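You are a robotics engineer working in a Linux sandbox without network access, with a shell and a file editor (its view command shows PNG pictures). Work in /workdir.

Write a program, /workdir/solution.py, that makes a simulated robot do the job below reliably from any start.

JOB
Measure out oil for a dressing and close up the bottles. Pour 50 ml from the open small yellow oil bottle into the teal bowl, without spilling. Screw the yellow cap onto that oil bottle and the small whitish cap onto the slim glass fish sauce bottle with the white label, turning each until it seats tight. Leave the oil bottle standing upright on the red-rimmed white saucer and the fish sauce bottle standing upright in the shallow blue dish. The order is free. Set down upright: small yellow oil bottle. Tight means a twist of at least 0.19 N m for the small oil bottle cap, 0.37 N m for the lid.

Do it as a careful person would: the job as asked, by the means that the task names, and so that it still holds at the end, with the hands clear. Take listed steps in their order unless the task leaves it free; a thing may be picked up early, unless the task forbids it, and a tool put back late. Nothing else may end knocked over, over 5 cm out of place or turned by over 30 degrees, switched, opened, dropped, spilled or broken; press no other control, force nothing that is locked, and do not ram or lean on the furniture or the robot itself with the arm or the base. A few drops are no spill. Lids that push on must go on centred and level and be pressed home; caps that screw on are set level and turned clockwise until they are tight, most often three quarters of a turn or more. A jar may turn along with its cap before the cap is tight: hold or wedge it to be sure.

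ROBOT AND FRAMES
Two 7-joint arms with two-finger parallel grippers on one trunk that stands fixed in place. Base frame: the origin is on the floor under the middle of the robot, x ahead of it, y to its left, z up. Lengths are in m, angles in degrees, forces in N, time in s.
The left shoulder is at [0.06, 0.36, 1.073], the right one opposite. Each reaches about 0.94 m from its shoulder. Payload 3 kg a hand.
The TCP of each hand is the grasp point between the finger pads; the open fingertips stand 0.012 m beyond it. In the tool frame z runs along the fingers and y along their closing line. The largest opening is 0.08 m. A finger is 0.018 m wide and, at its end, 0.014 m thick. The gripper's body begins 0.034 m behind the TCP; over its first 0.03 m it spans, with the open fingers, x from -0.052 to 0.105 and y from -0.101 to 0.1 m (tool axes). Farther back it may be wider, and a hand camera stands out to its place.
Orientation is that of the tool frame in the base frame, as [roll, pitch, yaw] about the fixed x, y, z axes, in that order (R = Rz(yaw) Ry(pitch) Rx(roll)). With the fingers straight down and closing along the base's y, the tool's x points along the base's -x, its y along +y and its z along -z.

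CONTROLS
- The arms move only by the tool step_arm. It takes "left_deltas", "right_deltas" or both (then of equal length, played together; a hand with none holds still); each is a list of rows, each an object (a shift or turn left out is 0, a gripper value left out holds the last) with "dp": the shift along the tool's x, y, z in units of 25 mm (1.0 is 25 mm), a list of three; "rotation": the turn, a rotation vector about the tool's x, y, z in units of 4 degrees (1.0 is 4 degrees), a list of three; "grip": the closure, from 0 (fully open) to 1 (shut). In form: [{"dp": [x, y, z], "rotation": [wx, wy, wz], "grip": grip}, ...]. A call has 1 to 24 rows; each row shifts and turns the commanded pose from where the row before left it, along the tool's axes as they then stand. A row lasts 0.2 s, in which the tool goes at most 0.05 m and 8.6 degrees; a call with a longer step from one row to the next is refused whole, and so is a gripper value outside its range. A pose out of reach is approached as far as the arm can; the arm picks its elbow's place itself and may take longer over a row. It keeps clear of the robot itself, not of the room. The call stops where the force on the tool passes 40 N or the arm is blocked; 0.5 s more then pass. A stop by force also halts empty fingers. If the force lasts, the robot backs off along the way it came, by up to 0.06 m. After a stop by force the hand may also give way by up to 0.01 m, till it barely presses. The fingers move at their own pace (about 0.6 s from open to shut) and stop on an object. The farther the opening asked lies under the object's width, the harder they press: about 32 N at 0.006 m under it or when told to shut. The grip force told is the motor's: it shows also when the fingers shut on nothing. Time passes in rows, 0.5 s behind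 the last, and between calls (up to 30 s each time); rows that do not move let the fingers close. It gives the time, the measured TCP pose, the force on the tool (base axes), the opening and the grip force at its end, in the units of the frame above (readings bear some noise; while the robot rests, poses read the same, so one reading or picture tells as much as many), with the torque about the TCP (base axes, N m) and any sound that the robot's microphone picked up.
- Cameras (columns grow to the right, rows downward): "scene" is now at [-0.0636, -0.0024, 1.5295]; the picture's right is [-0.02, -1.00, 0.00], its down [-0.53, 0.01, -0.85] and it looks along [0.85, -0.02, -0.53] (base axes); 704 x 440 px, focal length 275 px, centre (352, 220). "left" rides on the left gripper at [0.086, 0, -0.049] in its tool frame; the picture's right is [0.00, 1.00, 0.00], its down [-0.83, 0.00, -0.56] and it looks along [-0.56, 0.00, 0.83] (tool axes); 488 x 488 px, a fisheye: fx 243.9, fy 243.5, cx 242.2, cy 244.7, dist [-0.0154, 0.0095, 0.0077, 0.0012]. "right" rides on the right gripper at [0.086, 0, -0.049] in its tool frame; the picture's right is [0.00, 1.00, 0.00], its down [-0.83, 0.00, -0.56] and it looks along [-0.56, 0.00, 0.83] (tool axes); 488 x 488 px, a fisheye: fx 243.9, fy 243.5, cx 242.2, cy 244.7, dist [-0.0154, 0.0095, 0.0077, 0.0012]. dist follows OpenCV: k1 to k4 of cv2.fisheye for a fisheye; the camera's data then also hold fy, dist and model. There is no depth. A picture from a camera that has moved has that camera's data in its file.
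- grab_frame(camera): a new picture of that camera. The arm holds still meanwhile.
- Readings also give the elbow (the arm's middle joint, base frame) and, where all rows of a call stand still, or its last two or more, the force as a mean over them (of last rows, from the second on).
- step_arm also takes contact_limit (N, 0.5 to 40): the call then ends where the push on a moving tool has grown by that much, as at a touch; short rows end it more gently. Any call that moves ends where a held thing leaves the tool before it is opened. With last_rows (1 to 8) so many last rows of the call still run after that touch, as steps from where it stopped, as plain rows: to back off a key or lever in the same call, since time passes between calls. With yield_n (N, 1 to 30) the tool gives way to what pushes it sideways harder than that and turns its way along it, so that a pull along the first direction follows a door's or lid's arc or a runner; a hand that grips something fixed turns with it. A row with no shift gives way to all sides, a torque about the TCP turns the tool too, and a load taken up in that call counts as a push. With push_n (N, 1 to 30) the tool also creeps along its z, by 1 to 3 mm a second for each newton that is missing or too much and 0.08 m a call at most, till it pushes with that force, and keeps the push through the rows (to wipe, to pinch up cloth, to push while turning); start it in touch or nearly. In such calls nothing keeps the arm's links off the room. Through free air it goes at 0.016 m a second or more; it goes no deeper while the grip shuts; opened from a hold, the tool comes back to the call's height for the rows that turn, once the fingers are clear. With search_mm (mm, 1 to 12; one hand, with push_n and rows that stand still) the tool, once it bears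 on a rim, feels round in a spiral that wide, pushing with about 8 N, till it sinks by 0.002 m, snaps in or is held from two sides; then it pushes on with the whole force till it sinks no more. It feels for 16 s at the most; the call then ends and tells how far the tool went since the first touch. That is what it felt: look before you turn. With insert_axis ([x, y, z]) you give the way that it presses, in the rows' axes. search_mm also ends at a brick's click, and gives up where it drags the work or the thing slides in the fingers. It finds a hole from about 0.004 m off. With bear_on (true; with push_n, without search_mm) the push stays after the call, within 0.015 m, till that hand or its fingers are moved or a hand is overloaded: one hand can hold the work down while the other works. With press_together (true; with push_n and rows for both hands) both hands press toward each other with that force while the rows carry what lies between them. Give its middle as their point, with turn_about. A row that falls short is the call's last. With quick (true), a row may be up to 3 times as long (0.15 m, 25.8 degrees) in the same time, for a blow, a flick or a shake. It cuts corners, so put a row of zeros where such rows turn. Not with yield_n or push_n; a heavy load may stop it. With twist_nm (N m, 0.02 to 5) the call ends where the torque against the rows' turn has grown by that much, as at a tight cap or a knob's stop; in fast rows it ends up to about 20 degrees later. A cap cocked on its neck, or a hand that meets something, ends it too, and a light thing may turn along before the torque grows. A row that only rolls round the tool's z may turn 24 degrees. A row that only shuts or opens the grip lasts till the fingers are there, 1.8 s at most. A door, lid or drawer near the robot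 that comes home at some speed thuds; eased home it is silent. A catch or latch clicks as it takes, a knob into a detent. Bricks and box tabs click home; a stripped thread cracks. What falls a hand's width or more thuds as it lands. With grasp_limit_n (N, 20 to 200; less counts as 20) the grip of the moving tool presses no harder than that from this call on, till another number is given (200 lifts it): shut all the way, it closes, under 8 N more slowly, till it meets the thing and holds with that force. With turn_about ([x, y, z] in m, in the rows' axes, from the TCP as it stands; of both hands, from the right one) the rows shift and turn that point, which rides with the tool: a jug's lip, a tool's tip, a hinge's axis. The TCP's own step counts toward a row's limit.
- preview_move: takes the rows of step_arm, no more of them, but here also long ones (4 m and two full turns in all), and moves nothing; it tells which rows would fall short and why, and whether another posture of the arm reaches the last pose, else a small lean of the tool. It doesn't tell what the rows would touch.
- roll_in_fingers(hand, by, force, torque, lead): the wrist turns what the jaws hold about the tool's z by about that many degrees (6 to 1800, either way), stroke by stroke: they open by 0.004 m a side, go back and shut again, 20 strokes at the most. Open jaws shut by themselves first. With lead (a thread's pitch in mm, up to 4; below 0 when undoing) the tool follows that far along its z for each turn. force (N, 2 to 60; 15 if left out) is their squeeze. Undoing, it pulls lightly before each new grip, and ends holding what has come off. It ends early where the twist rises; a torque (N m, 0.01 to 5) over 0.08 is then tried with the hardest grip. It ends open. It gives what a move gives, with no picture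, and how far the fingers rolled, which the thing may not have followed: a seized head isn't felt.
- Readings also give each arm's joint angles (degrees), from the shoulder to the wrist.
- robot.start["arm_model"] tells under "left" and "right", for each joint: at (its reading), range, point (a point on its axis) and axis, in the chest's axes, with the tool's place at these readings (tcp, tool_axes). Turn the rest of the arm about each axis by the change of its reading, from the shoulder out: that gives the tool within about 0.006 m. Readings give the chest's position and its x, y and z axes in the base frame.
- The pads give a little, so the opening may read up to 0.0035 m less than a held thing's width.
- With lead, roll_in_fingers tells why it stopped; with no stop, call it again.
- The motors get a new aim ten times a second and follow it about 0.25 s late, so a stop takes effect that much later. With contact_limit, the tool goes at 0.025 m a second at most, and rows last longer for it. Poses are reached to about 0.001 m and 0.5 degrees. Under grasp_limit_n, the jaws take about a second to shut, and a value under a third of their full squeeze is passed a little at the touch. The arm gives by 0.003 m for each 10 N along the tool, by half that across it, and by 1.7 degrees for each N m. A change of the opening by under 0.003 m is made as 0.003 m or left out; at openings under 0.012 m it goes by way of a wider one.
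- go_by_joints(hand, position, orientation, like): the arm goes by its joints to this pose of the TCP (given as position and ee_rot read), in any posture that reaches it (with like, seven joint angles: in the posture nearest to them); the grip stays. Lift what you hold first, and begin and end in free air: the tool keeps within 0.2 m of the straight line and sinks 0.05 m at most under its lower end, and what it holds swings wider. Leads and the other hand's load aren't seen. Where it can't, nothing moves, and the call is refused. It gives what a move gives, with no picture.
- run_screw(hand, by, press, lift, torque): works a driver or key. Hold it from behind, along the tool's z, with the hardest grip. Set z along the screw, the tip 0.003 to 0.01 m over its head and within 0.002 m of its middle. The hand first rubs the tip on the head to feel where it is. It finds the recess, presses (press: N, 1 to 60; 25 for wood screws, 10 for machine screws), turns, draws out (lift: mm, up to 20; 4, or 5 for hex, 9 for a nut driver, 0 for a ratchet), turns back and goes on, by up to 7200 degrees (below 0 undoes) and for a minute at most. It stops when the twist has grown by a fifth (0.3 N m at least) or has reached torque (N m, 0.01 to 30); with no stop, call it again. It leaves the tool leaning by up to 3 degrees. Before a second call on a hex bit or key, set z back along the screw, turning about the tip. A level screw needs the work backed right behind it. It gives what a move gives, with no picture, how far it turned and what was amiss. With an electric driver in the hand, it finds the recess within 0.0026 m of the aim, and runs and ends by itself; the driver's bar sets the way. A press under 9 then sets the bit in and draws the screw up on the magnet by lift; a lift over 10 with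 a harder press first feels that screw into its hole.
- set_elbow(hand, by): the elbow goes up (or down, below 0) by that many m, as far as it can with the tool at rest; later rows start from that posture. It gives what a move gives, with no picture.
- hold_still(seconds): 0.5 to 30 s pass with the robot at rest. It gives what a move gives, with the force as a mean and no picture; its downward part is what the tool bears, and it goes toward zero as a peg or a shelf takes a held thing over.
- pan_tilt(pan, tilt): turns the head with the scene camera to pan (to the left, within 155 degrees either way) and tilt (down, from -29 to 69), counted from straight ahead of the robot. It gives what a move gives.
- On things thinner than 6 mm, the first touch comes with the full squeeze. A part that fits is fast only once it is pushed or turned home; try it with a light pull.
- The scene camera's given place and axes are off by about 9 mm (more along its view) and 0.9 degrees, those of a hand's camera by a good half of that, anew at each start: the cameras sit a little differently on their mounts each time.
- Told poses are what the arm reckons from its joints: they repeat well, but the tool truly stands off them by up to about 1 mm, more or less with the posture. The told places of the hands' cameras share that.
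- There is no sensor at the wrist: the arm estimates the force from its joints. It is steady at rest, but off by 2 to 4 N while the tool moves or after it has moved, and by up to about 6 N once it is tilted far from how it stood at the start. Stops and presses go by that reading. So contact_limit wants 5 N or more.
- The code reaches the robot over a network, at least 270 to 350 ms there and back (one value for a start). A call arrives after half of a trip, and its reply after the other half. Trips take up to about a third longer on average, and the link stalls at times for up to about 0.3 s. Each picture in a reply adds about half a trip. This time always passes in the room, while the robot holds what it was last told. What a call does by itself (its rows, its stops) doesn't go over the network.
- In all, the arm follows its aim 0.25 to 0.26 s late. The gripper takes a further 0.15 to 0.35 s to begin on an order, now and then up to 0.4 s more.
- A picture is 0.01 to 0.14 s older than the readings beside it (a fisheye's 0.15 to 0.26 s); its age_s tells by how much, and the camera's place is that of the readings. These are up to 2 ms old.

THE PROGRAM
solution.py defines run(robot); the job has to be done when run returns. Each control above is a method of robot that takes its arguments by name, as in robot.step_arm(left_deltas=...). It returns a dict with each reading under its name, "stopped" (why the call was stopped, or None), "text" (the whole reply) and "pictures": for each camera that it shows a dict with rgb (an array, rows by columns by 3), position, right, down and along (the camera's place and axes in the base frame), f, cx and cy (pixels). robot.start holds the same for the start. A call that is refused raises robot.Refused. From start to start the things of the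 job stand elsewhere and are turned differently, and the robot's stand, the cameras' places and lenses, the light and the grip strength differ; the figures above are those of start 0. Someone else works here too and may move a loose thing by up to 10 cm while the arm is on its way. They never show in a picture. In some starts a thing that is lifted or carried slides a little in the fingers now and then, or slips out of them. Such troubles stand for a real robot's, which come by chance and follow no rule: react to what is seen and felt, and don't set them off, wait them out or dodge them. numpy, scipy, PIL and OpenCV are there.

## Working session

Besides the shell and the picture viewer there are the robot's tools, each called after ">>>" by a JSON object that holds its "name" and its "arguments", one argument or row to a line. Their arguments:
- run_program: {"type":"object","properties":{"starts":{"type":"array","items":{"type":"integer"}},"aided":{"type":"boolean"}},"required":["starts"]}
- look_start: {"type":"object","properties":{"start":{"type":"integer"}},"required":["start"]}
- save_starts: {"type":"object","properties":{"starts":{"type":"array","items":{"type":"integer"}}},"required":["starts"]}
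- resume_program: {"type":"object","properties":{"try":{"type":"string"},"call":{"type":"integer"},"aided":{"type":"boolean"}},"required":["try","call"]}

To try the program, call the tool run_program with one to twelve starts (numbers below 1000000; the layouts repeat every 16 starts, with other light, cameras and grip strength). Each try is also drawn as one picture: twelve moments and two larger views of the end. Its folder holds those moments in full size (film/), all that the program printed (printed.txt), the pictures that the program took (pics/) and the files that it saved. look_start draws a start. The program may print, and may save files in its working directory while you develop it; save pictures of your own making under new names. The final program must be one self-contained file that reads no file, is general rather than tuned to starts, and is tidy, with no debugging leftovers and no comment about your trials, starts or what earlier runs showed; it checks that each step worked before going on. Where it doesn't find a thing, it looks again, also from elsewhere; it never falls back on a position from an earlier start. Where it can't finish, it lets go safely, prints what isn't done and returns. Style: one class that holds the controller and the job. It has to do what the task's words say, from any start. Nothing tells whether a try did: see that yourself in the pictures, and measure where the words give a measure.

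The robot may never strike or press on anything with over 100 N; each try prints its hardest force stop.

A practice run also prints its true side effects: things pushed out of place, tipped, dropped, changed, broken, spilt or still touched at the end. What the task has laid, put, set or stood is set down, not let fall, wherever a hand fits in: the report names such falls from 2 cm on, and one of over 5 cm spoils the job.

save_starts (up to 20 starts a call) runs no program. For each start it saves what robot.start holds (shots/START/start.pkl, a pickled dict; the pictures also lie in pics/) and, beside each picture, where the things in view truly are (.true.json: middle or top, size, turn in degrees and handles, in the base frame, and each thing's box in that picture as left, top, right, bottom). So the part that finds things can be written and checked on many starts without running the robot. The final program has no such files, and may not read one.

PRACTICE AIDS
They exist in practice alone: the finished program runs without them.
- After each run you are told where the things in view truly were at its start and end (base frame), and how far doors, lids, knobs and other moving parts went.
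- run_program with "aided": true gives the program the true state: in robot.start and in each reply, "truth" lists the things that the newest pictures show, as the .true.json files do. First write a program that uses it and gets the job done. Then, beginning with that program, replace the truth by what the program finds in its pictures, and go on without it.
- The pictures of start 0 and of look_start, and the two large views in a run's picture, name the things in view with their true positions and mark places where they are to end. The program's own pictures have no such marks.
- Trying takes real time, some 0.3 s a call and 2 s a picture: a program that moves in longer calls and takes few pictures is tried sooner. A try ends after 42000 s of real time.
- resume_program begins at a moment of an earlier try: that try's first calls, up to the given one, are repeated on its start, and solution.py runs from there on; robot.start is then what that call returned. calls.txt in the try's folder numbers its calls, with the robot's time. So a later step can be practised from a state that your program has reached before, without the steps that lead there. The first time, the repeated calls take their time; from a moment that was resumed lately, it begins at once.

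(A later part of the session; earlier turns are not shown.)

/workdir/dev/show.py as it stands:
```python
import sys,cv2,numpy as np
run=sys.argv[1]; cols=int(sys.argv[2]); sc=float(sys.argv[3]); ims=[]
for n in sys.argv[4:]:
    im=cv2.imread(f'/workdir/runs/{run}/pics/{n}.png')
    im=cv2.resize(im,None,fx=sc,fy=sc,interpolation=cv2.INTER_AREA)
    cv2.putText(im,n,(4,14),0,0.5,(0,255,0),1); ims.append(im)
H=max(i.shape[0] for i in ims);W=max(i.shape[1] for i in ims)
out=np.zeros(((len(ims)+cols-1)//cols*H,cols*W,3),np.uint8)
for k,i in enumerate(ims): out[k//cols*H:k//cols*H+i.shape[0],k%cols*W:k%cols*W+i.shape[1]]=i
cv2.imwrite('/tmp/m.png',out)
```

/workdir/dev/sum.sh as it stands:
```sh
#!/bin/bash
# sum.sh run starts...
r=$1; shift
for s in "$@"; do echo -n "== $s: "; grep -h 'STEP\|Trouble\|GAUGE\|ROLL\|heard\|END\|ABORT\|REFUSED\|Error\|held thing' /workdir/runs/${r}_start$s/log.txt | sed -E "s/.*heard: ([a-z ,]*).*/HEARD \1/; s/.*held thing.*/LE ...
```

>>> {"name": "run_program", "arguments": {
  "starts": [608,609,612,616,620,622,613],
  "aided": true
}}

```text
start 608: the program ran to its end; ended at 13 s after 8 calls; force stops 0; side effects: none; picture: runs/045_start608/film.png
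truly, at the start (base frame, m): fish sauce bottle middle [0.726, -0.148, 1.004], turned 133.0 degrees; shallow dish middle [0.703, -0.274, 0.935], turned -84.0 degrees; small oil bottle middle [0.784, 0.139, 1.043], turned -130.0 degrees; cheese bowl middle [0.815, -0.03, 0.948], turned -95.0 degrees; saucer middle [0.757, 0.451, 0.927], turned -124.0 degrees; small oil bottle cap middle [0.702, 0.175, 0.927], turned -95.0 degrees
truly, at the end (base frame, m): fish sauce bottle middle [0.726, -0.148, 1.004], turned 133.0 degrees; shallow dish middle [0.703, -0.274, 0.935], turned -84.0 degrees; small oil bottle middle [0.784, 0.139, 1.043], turned -130.0 degrees; cheese bowl middle [0.815, -0.03, 0.948], turned -95.0 degrees; saucer middle [0.757, 0.451, 0.927], turned -124.0 degrees
CRASH
0 capoil standoil standsauce

start 609: the program ran to its end; ended at 14 s after 8 calls; force stops 0; side effects: none; picture: runs/045_start609/film.png
truly, at the start (base frame, m): fish sauce bottle middle [0.623, -0.043, 1.004], turned 110.0 degrees; shallow dish middle [0.687, -0.32, 0.935], turned 140.0 degrees; small oil bottle middle [0.835, 0.169, 1.043], turned 11.0 degrees; cheese bowl middle [0.844, -0.04, 0.948], turned -95.0 degrees; saucer middle [0.843, 0.361, 0.927], turned -127.0 degrees
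truly, at the end (base frame, m): fish sauce bottle middle [0.623, -0.043, 1.004], turned 110.0 degrees; shallow dish middle [0.687, -0.32, 0.935], turned 140.0 degrees; small oil bottle middle [0.835, 0.169, 1.043], turned 11.0 degrees; cheese bowl middle [0.844, -0.04, 0.948], turned -95.0 degrees; saucer middle [0.843, 0.361, 0.927], turned -127.0 degrees
CRASH
0 capsauce standoil standsauce

start 612: the program ran to its end; ended at 14 s after 8 calls; force stops 0; side effects: none; picture: runs/045_start612/film.png
truly, at the start (base frame, m): fish sauce bottle middle [0.625, -0.229, 1.004], turned -83.0 degrees; shallow dish middle [0.814, -0.201, 0.935], turned 130.0 degrees; small oil bottle middle [0.787, 0.186, 1.043], turned -78.0 degrees; cheese bowl middle [0.807, 0.047, 0.948], turned -86.0 degrees; saucer middle [0.624, 0.559, 0.927], turned 38.0 degrees; lid middle [0.648, -0.101, 0.929], turned -86.0 degrees
truly, at the end (base frame, m): fish sauce bottle middle [0.625, -0.229, 1.004], turned -83.0 degrees; shallow dish middle [0.814, -0.201, 0.935], turned 130.0 degrees; small oil bottle middle [0.787, 0.186, 1.043], turned -78.0 degrees; cheese bowl middle [0.807, 0.047, 0.948], turned -86.0 degrees; saucer middle [0.624, 0.559, 0.927], turned 38.0 degrees
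CRASH
0 capsauce standoil standsauce

start 616: the program ran to its end; ended at 13 s after 8 calls; force stops 0; side effects: none; picture: runs/045_start616/film.png
truly, at the start (base frame, m): fish sauce bottle middle [0.686, -0.105, 1.004], turned 26.0 degrees; shallow dish middle [0.783, -0.289, 0.935], turned 154.0 degrees; small oil bottle middle [0.626, 0.108, 1.043], turned -147.0 degrees; cheese bowl middle [0.788, 0.114, 0.948], turned -71.0 degrees; saucer middle [0.844, 0.508, 0.927], turned 178.0 degrees; small oil bottle cap middle [0.664, 0.206, 0.927], turned -92.0 degrees
truly, at the end (base frame, m): fish sauce bottle middle [0.686, -0.105, 1.004], turned 26.0 degrees; shallow dish middle [0.783, -0.289, 0.935], turned 154.0 degrees; small oil bottle middle [0.626, 0.108, 1.043], turned -147.0 degrees; cheese bowl middle [0.788, 0.114, 0.948], turned -71.0 degrees; saucer middle [0.844, 0.508, 0.927], turned 178.0 degrees
CRASH
0 capoil standoil standsauce

start 620: the program ran to its end; ended at 13 s after 8 calls; force stops 0; side effects: none; picture: runs/045_start620/film.png
truly, at the start (base frame, m): fish sauce bottle middle [0.692, 0.032, 1.004], turned 142.0 degrees; shallow dish middle [0.76, -0.235, 0.935], turned 16.0 degrees; small oil bottle middle [0.665, 0.138, 1.043], turned 145.0 degrees; cheese bowl middle [0.797, 0.062, 0.948], turned -86.0 degrees; saucer middle [0.861, 0.402, 0.927], turned -8.0 degrees; small oil bottle cap middle [0.655, 0.249, 0.927], turned -86.0 degrees
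truly, at the end (base frame, m): fish sauce bottle middle [0.692, 0.032, 1.004], turned 142.0 degrees; shallow dish middle [0.76, -0.235, 0.935], turned 16.0 degrees; small oil bottle middle [0.665, 0.138, 1.043], turned 145.0 degrees; cheese bowl middle [0.797, 0.062, 0.948], turned -86.0 degrees; saucer middle [0.861, 0.402, 0.927], turned -8.0 degrees
CRASH
0 capsauce standoil standsauce

start 622: the program ran to its end; ended at 14 s after 8 calls; force stops 0; side effects: none; picture: runs/045_start622/film.png
truly, at the start (base frame, m): fish sauce bottle middle [0.588, -0.081, 1.004], turned -93.0 degrees; shallow dish middle [0.79, -0.104, 0.935], turned 71.0 degrees; small oil bottle middle [0.568, 0.171, 1.043], turned -42.0 degrees; cheese bowl middle [0.771, 0.144, 0.948], turned -83.0 degrees; saucer middle [0.803, 0.613, 0.927], turned 43.0 degrees; lid middle [0.618, -0.011, 0.929], turned -83.0 degrees
truly, at the end (base frame, m): fish sauce bottle middle [0.588, -0.081, 1.004], turned -93.0 degrees; shallow dish middle [0.79, -0.104, 0.935], turned 71.0 degrees; small oil bottle middle [0.568, 0.171, 1.043], turned -42.0 degrees; cheese bowl middle [0.771, 0.144, 0.948], turned -83.0 degrees; saucer middle [0.803, 0.613, 0.927], turned 43.0 degrees
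CRASH
0 capsauce standoil standsauce

start 613: the program ran to its end; ended at 46 s after 39 calls; force stops 0; side effects: small oil is still touched; picture: runs/045_start613/film.png
truly, at the start (base frame, m): fish sauce bottle middle [0.621, -0.296, 1.004], turned 97.0 degrees; shallow dish middle [0.797, -0.278, 0.935], turned -83.0 degrees; small oil bottle middle [0.666, 0.057, 1.043], turned -161.0 degrees; cheese bowl middle [0.836, 0.071, 0.948], turned 0.0 degrees; saucer middle [0.832, 0.481, 0.927], turned -64.0 degrees
truly, at the end (base frame, m): fish sauce bottle middle [0.621, -0.296, 1.004], turned 97.0 degrees; shallow dish middle [0.797, -0.278, 0.935], turned -83.0 degrees; small oil bottle middle [0.619, 0.055, 1.043], turned -162.0 degrees; cheese bowl middle [0.836, 0.071, 0.948], turned 0.0 degrees; saucer middle [0.832, 0.481, 0.927], turned -64.0 degrees; small oil bottle cap middle [0.723, 0.163, 0.927], turned -96.0 degrees; lid middle [0.646, -0.16, 0.929], turned -96.0 degrees; tall plastic tub middle [1.041, 0.036, 1.056], turned -96.0 degrees
CRASH
0 pouroil capoil standoil capsauce standsauce
```

```bash
cd /workdir; tail -n 2 runs/045_start608/log.txt runs/045_start613/log.txt; grep LEVEL runs/045_start613/log.txt; echo "pickle=type('P',(),{'dump':staticmethod(lambda *a:None)})" >> solution.py; python -c "import solution"; cat /tmp/c.txt
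```

```text
==> runs/045_start608/log.txt <==
AttributeError: Can't get local object 'test.<locals>.<lambda>'
END t9 w44

==> runs/045_start613/log.txt <==
AttributeError: Can't get local object 'test.<locals>.step'
END t45 w135
  LEVEL 0.1515 0.26
  LEVEL 0.1516 0.15
  LEVEL 0.1518 0.13
3 |MV o l 1.10|drop|TURN oc l .80 d.28|MV sc r .64|MV s r .68|drop|TURN sc r .80 d.48|MV sc l .65|MV s l .65|cap s l .65|put s r .65|MV oc r 1.10|MV o l 1.10|cap o r 1.10|put o l .66 202s
13 |MV oc l .98|MV o l .98|drop|TURN oc l .69 d.09|MV oc l 1.06|cap o l 1.06|put o l .77|MV s r .64|MV sc r .64|drop|TURN sc r .80 d.06|cap s r .58|put s r 1.46 144s
5 |MV o l .58|drop|TURN oc l .65 d.06|cap o l .93|put o l .77|MV s l 1.03|drop|TURN sc r .80 d.03|MV s l 1.10|cap s r 1.10|put s r 1.34 22s
7 |drop|TURN oc l .80 d.45|cap o r .50|put o l .77|MV s r 1.10|drop|TURN sc l .80 d.00|cap s r 1.10|put s r 1.30 15s
```

>>> {"name": "run_program", "arguments": {
  "starts": [608,609,612,616,620,622,613],
  "aided": true
}}

```text
start 608: the program ran to its end; ended at 401 s after 250 calls; force stops 0; side effects: none; picture: runs/046_start608/film.png
truly, at the start (base frame, m): fish sauce bottle middle [0.726, -0.148, 1.004], turned 133.0 degrees; shallow dish middle [0.703, -0.274, 0.935], turned -84.0 degrees; small oil bottle middle [0.784, 0.139, 1.043], turned -130.0 degrees; cheese bowl middle [0.815, -0.03, 0.948], turned -95.0 degrees; saucer middle [0.757, 0.451, 0.927], turned -124.0 degrees; small oil bottle cap middle [0.702, 0.175, 0.927], turned -95.0 degrees
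truly, at the end (base frame, m): fish sauce bottle middle [0.726, -0.148, 1.004], turned 133.0 degrees; shallow dish middle [0.703, -0.274, 0.935], turned -84.0 degrees; small oil bottle middle [0.634, -0.047, 1.043], turned -139.0 degrees; cheese bowl middle [0.815, -0.03, 0.948], turned -95.0 degrees; saucer middle [0.757, 0.451, 0.927], turned -124.0 degrees
0 standoil standsauce

start 609: the program ran to its end; ended at 269 s after 163 calls; force stops 0; side effects: hot sauce bottle is still touched; hot sauce bottle/cap is still touched; picture: runs/046_start609/film.png
truly, at the start (base frame, m): fish sauce bottle middle [0.623, -0.043, 1.004], turned 110.0 degrees; shallow dish middle [0.687, -0.32, 0.935], turned 140.0 degrees; small oil bottle middle [0.835, 0.169, 1.043], turned 11.0 degrees; cheese bowl middle [0.844, -0.04, 0.948], turned -95.0 degrees; saucer middle [0.843, 0.361, 0.927], turned -127.0 degrees
truly, at the end (base frame, m): fish sauce bottle middle [0.624, -0.043, 1.004], turned 111.0 degrees; shallow dish middle [0.687, -0.32, 0.935], turned 140.0 degrees; small oil bottle middle [0.835, 0.169, 1.043], turned 11.0 degrees; cheese bowl middle [0.844, -0.04, 0.948], turned -95.0 degrees; saucer middle [0.843, 0.361, 0.927], turned -127.0 degrees; lid middle [0.628, -0.183, 0.929], turned 95.0 degrees; igniter button middle [0.514, -0.471, 0.783], slid to -0.0 (shut 0.0, open 0.004); back left burner knob middle [0.502, -0.538, 0.828], turned to 0.0 degrees (shut 0.0, open 180.0); storage box middle [1.046, -0.245, 1.025], turned -95.0 degrees; tall plastic tub middle [1.053, 0.046, 1.056], turned -95.0 degrees
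truly, parts that move: igniter button slides from 0 (shut) to 4 (open) mm: -0 at the start, -0 to -0 on the way, -0 at the end; back left burner knob turns from 0 (shut) to 180 (open) degrees: 0 at the start, 0 to 0 on the way, 0 at the end
0 capsauce standoil standsauce

start 612: the program ran to its end; ended at 149 s after 84 calls; force stops 0; side effects: none; picture: runs/046_start612/film.png
truly, at the start (base frame, m): fish sauce bottle middle [0.625, -0.229, 1.004], turned -83.0 degrees; shallow dish middle [0.814, -0.201, 0.935], turned 130.0 degrees; small oil bottle middle [0.787, 0.186, 1.043], turned -78.0 degrees; cheese bowl middle [0.807, 0.047, 0.948], turned -86.0 degrees; saucer middle [0.624, 0.559, 0.927], turned 38.0 degrees; lid middle [0.648, -0.101, 0.929], turned -86.0 degrees
truly, at the end (base frame, m): fish sauce bottle middle [0.625, -0.229, 1.004], turned -83.0 degrees; shallow dish middle [0.814, -0.201, 0.935], turned 130.0 degrees; small oil bottle middle [0.787, 0.186, 1.043], turned -78.0 degrees; cheese bowl middle [0.807, 0.047, 0.948], turned -86.0 degrees; saucer middle [0.624, 0.559, 0.927], turned 38.0 degrees
truly, parts that move: igniter button slides from 0 (shut) to 4 (open) mm: -0 at the start, -0 to -0 on the way, -0 at the end; back left burner knob turns from 0 (shut) to 180 (open) degrees: 0 at the start, 0 to 0 on the way, 0 at the end
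0 capsauce standoil standsauce

start 616: the program ran to its end; ended at 485 s after 260 calls; force stops 0; side effects: small oil is still touched; small oil/cap is still touched; picture: runs/046_start616/film.png
truly, at the start (base frame, m): fish sauce bottle middle [0.686, -0.105, 1.004], turned 26.0 degrees; shallow dish middle [0.783, -0.289, 0.935], turned 154.0 degrees; small oil bottle middle [0.626, 0.108, 1.043], turned -147.0 degrees; cheese bowl middle [0.788, 0.114, 0.948], turned -71.0 degrees; saucer middle [0.844, 0.508, 0.927], turned 178.0 degrees; small oil bottle cap middle [0.664, 0.206, 0.927], turned -92.0 degrees
truly, at the end (base frame, m): fish sauce bottle middle [0.686, -0.105, 1.004], turned 26.0 degrees; shallow dish middle [0.783, -0.289, 0.935], turned 154.0 degrees; small oil bottle middle [0.605, -0.006, 1.043], turned -136.0 degrees; cheese bowl middle [0.788, 0.114, 0.948], turned -71.0 degrees; saucer middle [0.844, 0.508, 0.927], turned 178.0 degrees; small oil bottle cap middle [0.594, 0.203, 0.928], turned 76.0 degrees; colander middle [0.802, 0.131, 0.606], turned -92.0 degrees; tall plastic tub middle [0.991, 0.106, 1.056], turned -92.0 degrees; annatto tub middle [1.005, -0.091, 1.163], turned -92.0 degrees; tall tub lid middle [0.991, 0.106, 1.196], turned -92.0 degrees; storage box middle [1.002, -0.185, 1.025], turned -92.0 degrees; annatto tub lid middle [1.005, -0.091, 1.191], turned -92.0 degrees
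truly, parts that move: blender pulse button slides from 0 (shut) to 4 (open) mm: -0 at the start, -0 to -0 on the way, -0 at the end; blender medium button slides from 0 (shut) to 4 (open) mm: -0 at the start, -0 to -0 on the way, -0 at the end; blender low button slides from 0 (shut) to 4 (open) mm: -0 at the start, -0 to -0 on the way, -0 at the end; blender off button slides from 0 (shut) to 4 (open) mm: -0 at the start, -0 to -0 on the way, -0 at the end; blender rotor turns from 0 (shut) to 360 (open) degrees: -0 at the start, -0 to -0 on the way, -0 at the end; blender high button slides from 0 (shut) to 4 (open) mm: -0 at the start, -0 to -0 on the way, -0 at the end
0 capoil standoil standsauce

start 620: the program ran to its end; ended at 471 s after 243 calls; force stops 0; side effects: none; picture: runs/046_start620/film.png
truly, at the start (base frame, m): fish sauce bottle middle [0.692, 0.032, 1.004], turned 142.0 degrees; shallow dish middle [0.76, -0.235, 0.935], turned 16.0 degrees; small oil bottle middle [0.665, 0.138, 1.043], turned 145.0 degrees; cheese bowl middle [0.797, 0.062, 0.948], turned -86.0 degrees; saucer middle [0.861, 0.402, 0.927], turned -8.0 degrees; small oil bottle cap middle [0.655, 0.249, 0.927], turned -86.0 degrees
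truly, at the end (base frame, m): fish sauce bottle middle [0.673, -0.034, 1.004], turned 127.0 degrees; shallow dish middle [0.76, -0.235, 0.935], turned 16.0 degrees; small oil bottle middle [0.665, 0.138, 1.043], turned 145.0 degrees; cheese bowl middle [0.797, 0.062, 0.948], turned -86.0 degrees; saucer middle [0.861, 0.402, 0.927], turned -8.0 degrees
truly, parts that move: igniter button slides from 0 (shut) to 4 (open) mm: -0 at the start, -0 to -0 on the way, -0 at the end; back left burner knob turns from 0 (shut) to 180 (open) degrees: 0 at the start, 0 to 0 on the way, 0 at the end
0 standoil standsauce

start 622: the program ran to its end; ended at 335 s after 206 calls; force stops 0; side effects: hot sauce bottle is still touched; hot sauce bottle/cap is still touched; picture: runs/046_start622/film.png
truly, at the start (base frame, m): fish sauce bottle middle [0.588, -0.081, 1.004], turned -93.0 degrees; shallow dish middle [0.79, -0.104, 0.935], turned 71.0 degrees; small oil bottle middle [0.568, 0.171, 1.043], turned -42.0 degrees; cheese bowl middle [0.771, 0.144, 0.948], turned -83.0 degrees; saucer middle [0.803, 0.613, 0.927], turned 43.0 degrees; lid middle [0.618, -0.011, 0.929], turned -83.0 degrees
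truly, at the end (base frame, m): fish sauce bottle middle [0.592, -0.154, 1.004], turned -96.0 degrees; shallow dish middle [0.79, -0.104, 0.935], turned 71.0 degrees; small oil bottle middle [0.568, 0.171, 1.043], turned -42.0 degrees; cheese bowl middle [0.771, 0.144, 0.948], turned -83.0 degrees; lid middle [0.62, -0.003, 0.929], turned -78.0 degrees; back left burner knob middle [0.543, -0.415, 0.828], turned to 0.0 degrees (shut 0.0, open 180.0); small oil bottle cap middle [0.618, 0.322, 0.927], turned -83.0 degrees; front left burner knob middle [0.552, -0.495, 0.828], turned to 0.0 degrees (shut 0.0, open 180.0); storage box middle [1.012, -0.013, 1.025], turned -83.0 degrees; storage box lid middle [1.012, -0.013, 1.134], turned -83.0 degrees; annatto tub middle [1.0, 0.081, 1.163], turned -83.0 degrees; tall plastic tub middle [0.956, 0.272, 1.056], turned -83.0 degrees; colander middle [0.765, 0.269, 0.606], turned -83.0 degrees
truly, parts that move: back left burner knob turns from 0 (shut) to 180 (open) degrees: 0 at the start, 0 to 0 on the way, 0 at the end; front left burner knob turns from 0 (shut) to 180 (open) degrees: 0 at the start, 0 to 0 on the way, 0 at the end; oven knob turns from 0 (shut) to 240 (open) degrees: 0 at the start, 0 to 0 on the way, 0 at the end; igniter button slides from 0 (shut) to 4 (open) mm: -0 at the start, -0 to -0 on the way, -0 at the end
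0 capsauce standoil standsauce

start 613: the program ran to its end; ended at 62 s after 49 calls; force stops 0; side effects: none; picture: runs/046_start613/film.png
truly, at the start (base frame, m): fish sauce bottle middle [0.621, -0.296, 1.004], turned 97.0 degrees; shallow dish middle [0.797, -0.278, 0.935], turned -83.0 degrees; small oil bottle middle [0.666, 0.057, 1.043], turned -161.0 degrees; cheese bowl middle [0.836, 0.071, 0.948], turned 0.0 degrees; saucer middle [0.832, 0.481, 0.927], turned -64.0 degrees
truly, at the end (base frame, m): fish sauce bottle middle [0.621, -0.296, 1.004], turned 97.0 degrees; shallow dish middle [0.797, -0.278, 0.935], turned -83.0 degrees; small oil bottle middle [0.665, 0.054, 1.043], turned -169.0 degrees; cheese bowl middle [0.836, 0.071, 0.948], turned 0.0 degrees; saucer middle [0.832, 0.481, 0.927], turned -64.0 degrees
0 pouroil capoil standoil capsauce standsauce
```

```bash
cd /workdir/dev; ./sum.sh 046 608 609 612 616 620 622 613; for s in 608 609 612 616 620 622; do echo $s $(grep HOLLOW ../runs/046_start$s/log.txt | awk '{print $4}'); done; grep -h "STOP\|EXTRA" ../runs/046_*/log.txt | sed -E 's/.*(STOP|EXTRA)/\1/' | sed -E 's/[0-9.]+/N/g' | cut -c1-110 | sort | uniq -c
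```

```text
== 608:   turn_cap_over oil cap  l t8 r0.48
 carry oil  l t88 r0.86
 cap oil  l t151 r0.85 T:the oil cap lies the other way up. REFUSED go_by_joints was refused: it found no way there; nothing moved
 turn_cap_over oil cap  l t208 r0.8
 cap oil  l t286 r0.85 R223 R32! R4! ABORT END t400 w1402 
== 609:   turn_cap_over sauce cap  r t9 r0.8
 cap sauce  r t89 r0.8 T:the sauce cap lies the other way up.
 turn_cap_over sauce cap  l t146 r0.8
 cap sauce  r t227 r0.8 ABORT END t269 w829 
== 612:   turn_cap_over sauce cap  l t9 r0.8 LEFT-TOOL T:the sauce cap slipped out of the right hand. T:not found: sauce cap. T:not found: sauce cap. T:not found: sauce cap. END t149 w416 
== 616:   turn_cap_over oil cap  l t9 r0.41
 carry oil  l t88 r0.82
 shift_cap oil cap  l t176 r0.98 T:the oil cap lies the other way up.
 turn_cap_over oil cap  l t226 r0.8
 shift_cap oil cap  l t304 r1.1
 carry oil  l t375 r1.1
 cap oil  l t445 r1.1 ABORT END t485 w1763 
== 620:   turn_cap_over sauce cap  l t8 r0.8
 shift_cap sauce cap  l t91 r1.1 T:the sauce cap lies the other way up.
 turn_cap_over sauce cap  l t143 r0.8
 shift_cap sauce cap  l t222 r1.1
 carry sauce  r t294 r1.1
 cap sauce  l t348 r1.1 R221 R48! R3! ABORT END t471 w1568 
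== 622:   carry sauce  r t9 r0.8
 turn_cap_over sauce cap  l t70 r0.8
 cap sauce  l t148 r0.69 T:the sauce cap lies the other way up.
 turn_cap_over sauce cap  l t207 r0.8
 cap sauce  l t287 r0.59 ABORT END t335 w1370 
== 613: END t60 w201 
608 -0.022 0.533 0.457 0.016
609 0.009 0.694 0.619 -0.041
612 -0.014
616 0.053 0.844 0.855 -0.008 -0.008
620 -0.017 0.405 0.291 0.000 -0.035
622 0.007 0.438 0.771 -0.046
      8 EXTRA ["stopped in row N (left hand): the force on the tool changed by as much as was asked; the commanded pos
      7 EXTRA ["stopped in row N (right hand): the force on the tool changed by as much as was asked; the commanded po
      4 EXTRA ['stopped in row N (left hand): the torque grew by the amount asked; the commanded pose is now the measu
      1 EXTRA ['stopped in row N (right hand): the held thing left the tool; the commanded pose is now the measured on
      1 EXTRA ['the left tool went since the first touch: [N, N, -N]', 'stopped in row N (left hand): it sank and bear
```

```bash
cd /workdir/runs; grep -n -B32 -A3 "LEFT-TOOL\|held thing" 046_start612/log.txt | cut -c1-190 | grep -v " pic "; echo; grep -B4 -A3 REFUSED 046_start608/log.txt | cut -c1-190; echo; tail -n 22 046_start613/log.txt | cut -c1-150
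```

```text
25-  TRACK | bowl 0.98 | oil 0.00? | dish 0.91 | saucer 0.18 | sauce 0.76 | oil cap 0.86? | sauce cap 0.95 | 
27-  FIT sauce cap [ 0.8 -0.2] 1.00
28-  FIT sauce cap [ 0.9 -0.2] 1.00
29-20 step_ l t28.0 w5 [0.6482, -0.1014, 0.9639] F [0.3, 1.8, 1.3] Tz -0.11 -0.14 g 0.08 0.1 q [38, 43, 0, 71, 0, 66, 75]   
31-  FIT sauce cap [ 0.9 -0.3] 0.85
32-  FIT sauce cap [ 0.9 -0.3] 0.85
33-  HOLLOW sauce cap -0.014
34-22 step_ l t30.3 w5 [0.6485, -0.1013, 0.9639] F [0.9, 1.7, 1.4] Tz -0.08 -0.14 g 0.048 0.1 q [38, 42, 0, 71, 0, 66, 75]   
35-23 step_ l t31.6 w3 [0.649, -0.101, 0.9337] F [1.6, 0.4, 2.3] Tz 0.09 -0.14 g 0.048 0.0 q [38, 45, 0, 72, 0, 64, 75]   
36-24 step_ l t33.5 w5 [0.6489, -0.1012, 0.9339] F [1.4, 1.0, 2.5] Tz 0.04 -0.14 g 0.0267 36.9 q [38, 45, 0, 72, 0, 63, 75] {'grasp_limit_n': 200}  
37-25 step_ l t36.4 w12 [0.6, -0.0628, 1.2302] F [1.0, 0.1, 0.6] Tz -0.07 -0.15 g 0.0267 37.3 q [38, 30, 1, 53, 0, 98, 75]   
38-26 go_by l t40.8 w17 [0.4502, 0.4484, 1.3396] F [1.5, -0.2, -0.1] Tz -0.07 -0.15 g 0.0267 36.6 q [-21, -29, 0, 110, 17, 93, -71]   
39-27 go_by r t45.2 w18 [0.4498, -0.0851, 1.3803] F [-1.2, 0.5, 0.8] Tz -0.23 -0.06 g 0.08 0.1 q [13, -29, 0, 130, 92, 78, 79]   
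40-28 go_by l t48.5 w11 [0.4499, 0.0847, 1.3803] F [-1.0, -0.8, -0.4] Tz -0.13 -0.23 g 0.0265 37.3 q [13, -29, 0, 130, 92, 78, -11]   
41-29 step_ r t49.9 w4 [0.4499, -0.0852, 1.3802] F [-0.8, -0.2, 0.8] Tz -0.22 -0.03 g 0.048 0.0 q [13, -29, 0, 130, 92, 78, 79]   
43-    INHAND sauce cap [-0.  0.  5.] 90 90.0
44-  SLIDE 0.4
45-31 step_ l t52.2 w6 [0.4503, 0.005, 1.3797] F [-1.3, 0.6, 1.6] Tz -0.14 -0.32 g 0.0265 36.6 q [16, -24, 8, 126, 98, 68, -12]   
46-32 step_ r t54.5 w7 [0.4505, -0.005, 1.3804] F [-1.1, -1.1, 2.1] Tz -0.27 -0.1 g 0.048 0.0 q [16, -24, 7, 126, 98, 68, 78]   
47-33 step_ r t56.4 w5 [0.4497, -0.0053, 1.3805] F [-1.7, -1.4, 2.1] Tz -0.24 -0.05 g 0.027 37.0 q [16, -24, 7, 126, 98, 68, 78] {'grasp_limit_n': 200}  
48-34 step_ l t57.9 w5 [0.4504, 0.0053, 1.3797] F [-1.6, 0.5, 2.2] Tz -0.06 -0.22 g 0.0475 0.2 q [16, -25, 8, 126, 98, 68, -12]   
49-35 step_ l t59.4 w4 [0.4499, 0.0851, 1.3801] F [-1.6, -2.9, 1.0] Tz -0.23 -0.26 g 0.0475 0.0 q [13, -29, 0, 130, 92, 77, -11]   
50-36 go_by l t62.2 w8 [0.4499, 0.4485, 1.3395] F [0.0, -0.7, 0.5] Tz -0.06 -0.18 g 0.0475 0.0 q [-22, -29, 0, 110, 17, 93, -71]   
51-37 step_ r t63.7 w4 [0.4497, -0.0851, 1.3799] F [-0.9, -0.2, 3.0] Tz -0.16 -0.01 g 0.027 36.7 q [14, -29, -1, 130, 93, 77, 78]   
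52-38 go_by r t69.1 w18 [0.4593, -0.3832, 1.34] F [0.2, 2.2, -0.3] Tz -0.2 -0.18 g 0.0267 37.2 q [-10, -31, 0, 113, 15, 89, -59]   
53-39 go_by r t72.3 w10 [0.645, -0.1041, 1.2308] F [0.1, 1.6, -0.1] Tz -0.03 -0.01 g 0.0265 37.2 q [22, 16, 2, 74, 0, 90, -105]   
54:40 step_ r t75.6 w10 [0.6455, -0.1047, 0.9637] F [1.6, 2.0, 0.1] Tz 0.02 -0.11 g 0.0 28.3 q [23, 22, 1, 105, -1, 53, -105]  STOP stopped in row 10 (right hand): the held thing left the to
55-41 step_ r t78.0 w5 [0.6455, -0.1037, 0.964] F [1.6, 1.7, -0.3] Tz 0.03 -0.11 g 0.08 0.1 q [23, 22, 1, 105, -1, 53, -104]   
56-Trouble: the sauce cap slipped out of the right hand.
57-42 step_ r t80.8 w7 [0.6456, -0.1041, 1.2292] F [1.0, 2.0, 1.8] Tz -0.17 -0.15 g 0.08 0.0 q [22, 16, 3, 74, -1, 90, -105]   

132 step_ r t194.9 w5 [0.6317, -0.0471, 1.0221] F [1.0, 1.1, 0.8] Tz -0.12 0.15 g 0.0797 0.1 q [31, 14, 4, 130, -145, 59, -21]   
133 step_ r t196.5 w5 [0.5852, -0.0517, 1.0305] F [2.3, 0.9, -0.7] Tz -0.19 0.14 g 0.0797 0.0 q [32, 7, 6, 137, -142, 61, -22]   
134 pic right
135 step_ r t200.3 w10 [0.5453, -0.056, 1.3108] F [1.0, 0.1, -1.6] Tz -0.1 0.01 g 0.0797 0.0 q [30, -21, 5, 128, -117, 33, -56]   
REFUSED go_by_joints was refused: it found no way there; nothing moved
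136 step_ r t206.2 w16 [0.4636, -0.4558, 1.3235] F [0.8, -0.1, -0.5] Tz -0.22 0.27 g 0.0797 0.0 q [21, -32, -25, 112, -10, 88, -55]   
137 step_ r t207.5 w4 [0.4504, -0.4443, 1.3391] F [0.7, 0.3, 0.2] Tz -0.08 -0.01 g 0.0797 0.0 q [24, -36, -29, 111, -2, 89, -53]   
138 pic scene

  FIT oil [-0.6  1.2] 0.93
33 step_ l t37.8 w5 [0.6621, 0.0586, 1.0111] F [-3.8, -2.9, 3.0] Tz 0.11 -0.12 g 0.0799 0.0 q [32, 19, 4, 124, -136, 62, -26]   
34 step_ l t39.6 w6 [0.6619, 0.0584, 1.0113] F [-3.6, -5.0, 4.9] Tz 0.15 -0.11 g 0.0641 24.4 q [31, 19, 4, 124, -136, 62, -25] {'grasp_limit_n': 28}  
35 step_ l t40.6 w3 [0.6619, 0.0585, 1.0113] F [-3.1, -3.2, 4.8] Tz -0.02 -0.1 g 0.0641 24.0 q [31, 19, 4, 124, -136, 62, -25]   
36 step_ l t41.6 w4 [0.6619, 0.0585, 1.0113] F [-2.6, -2.8, 5.1] Tz 0.04 -0.11 g 0.0641 24.6 q [31, 19, 4, 124, -136, 62, -25]   
37 step_ l t42.6 w4 [0.6618, 0.0586, 1.0113] F [-4.4, -2.3, 5.7] Tz -0.05 -0.12 g 0.0641 23.5 q [31, 19, 4, 124, -136, 62, -25]   
38 step_ l t44.2 w7 [0.6167, 0.0566, 1.0116] F [0.7, -2.2, 6.5] Tz 0.17 -0.06 g 0.0641 23.8 q [33, 14, 5, 131, -134, 66, -25]   
39 pic left
    TRUTH MOVED oil [0.666, 0.057, 1.043] [0.619, 0.056, 1.043] 1
40 step_ l t47.9 w14 [0.6608, 0.0583, 1.0109] F [-5.6, -0.8, 1.9] Tz -0.06 -0.1 g 0.0634 28.5 q [31, 19, 4, 124, -136, 62, -26]   
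41 step_ l t49.3 w5 [0.6608, 0.0579, 1.0108] F [-3.0, -4.4, 2.9] Tz 0.08 -0.1 g 0.0799 0.1 q [31, 19, 4, 124, -136, 62, -26]   
42 step_ l t50.9 w7 [0.6611, 0.0584, 1.002] F [-3.5, -2.3, 4.5] Tz 0.1 -0.14 g 0.0799 0.1 q [32, 20, 4, 124, -136, 63, -25]   
43 step_ l t52.5 w5 [0.6156, 0.0569, 1.0124] F [-1.3, -0.5, 2.5] Tz -0.21 -0.13 g 0.0799 0.1 q [33, 14, 5, 131, -134, 66, -25]   
44 pic left
    TRUTH MOVED oil [0.619, 0.056, 1.043] [0.665, 0.054, 1.043] 0
45 step_ l t56.4 w8 [0.5747, 0.0537, 1.3095] F [-5.0, -3.4, 3.2] Tz 0.01 -0.16 g 0.0799 0.1 q [36, -15, 2, 124, -110, 44, -62]   
46 go_by l t60.4 w8 [0.4599, 0.3664, 1.3404] F [0.1, 3.0, -2.2] Tz -0.13 -0.05 g 0.0799 0.1 q [-10, -30, 1, 112, 16, 90, -63]   
47 pic scene
48 pic left
49 pic right
  TRACK | bowl 0.80 | oil 0.95 | dish 0.87 | saucer 0.81 | sauce 0.70 | oil cap 0.98 | sauce cap 0.76 | 
END t60 w201
```

```bash
cd /workdir/runs; grep SEARCH 046_start612/log.txt; grep -i "heard\|thud" 046_start612/log.txt | cut -c1-50,150-600; ls 046_start612/pics | grep png | tr '\n' ' '; cd ../dev; python show.py 046_start612 3 1 $(ls ../runs/046_start612/pics | grep png | sed 's/.png//' | awk -F_ '$1>46 && $2!="scene"' | head -6)
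```

```text
  SEARCH | bowl 0.97/0.39 [ 1.8 -4.3] | oil 0.83/0.24 [6.7 5.7] | dish 0.91/0.54 [-0.6 -2.7]
  SEARCH | saucer 0.98/0.16 [-3.5 -5.7] | sauce 0.90/0.27 [-0.9 -0. ] | oil cap 0.99/0.05 [0.6621 0.226 ] | sauce cap 0.89/0.36 [-2.6 -2.2]
  SEARCH | sauce cap 0.17<0.31@386/0.30 [ 195.5 -184.7]
  SEARCH | sauce cap 0.17<0.31@386/0.30 [ 195.5 -184.7]
  SEARCH | sauce cap 0.21<0.28@413/0.27 [ 195.5 -184.7]
000_left.png 000_right.png 000_scene.png 001_left.png 002_right.png 006_left.png 007_right.png 008_scene.png 009_scene.png 010_left.png 011_right.png 014_scene.png 015_left.png 016_right.png 018_scene.png 019_left.png 020_right.png 021_left.png 023_left.png 035_left.png 057_scene.png 058_left.png 059_right.png 061_left.png 064_left.png 068_right.png 070_right.png 073_scene.png 074_left.png 075_right.png 077_left.png 080_left.png 084_right.png 086_right.png 089_scene.png 090_left.png 091_right.png 093_left.png 096_left.png 099_right.png 102_right.png 
```

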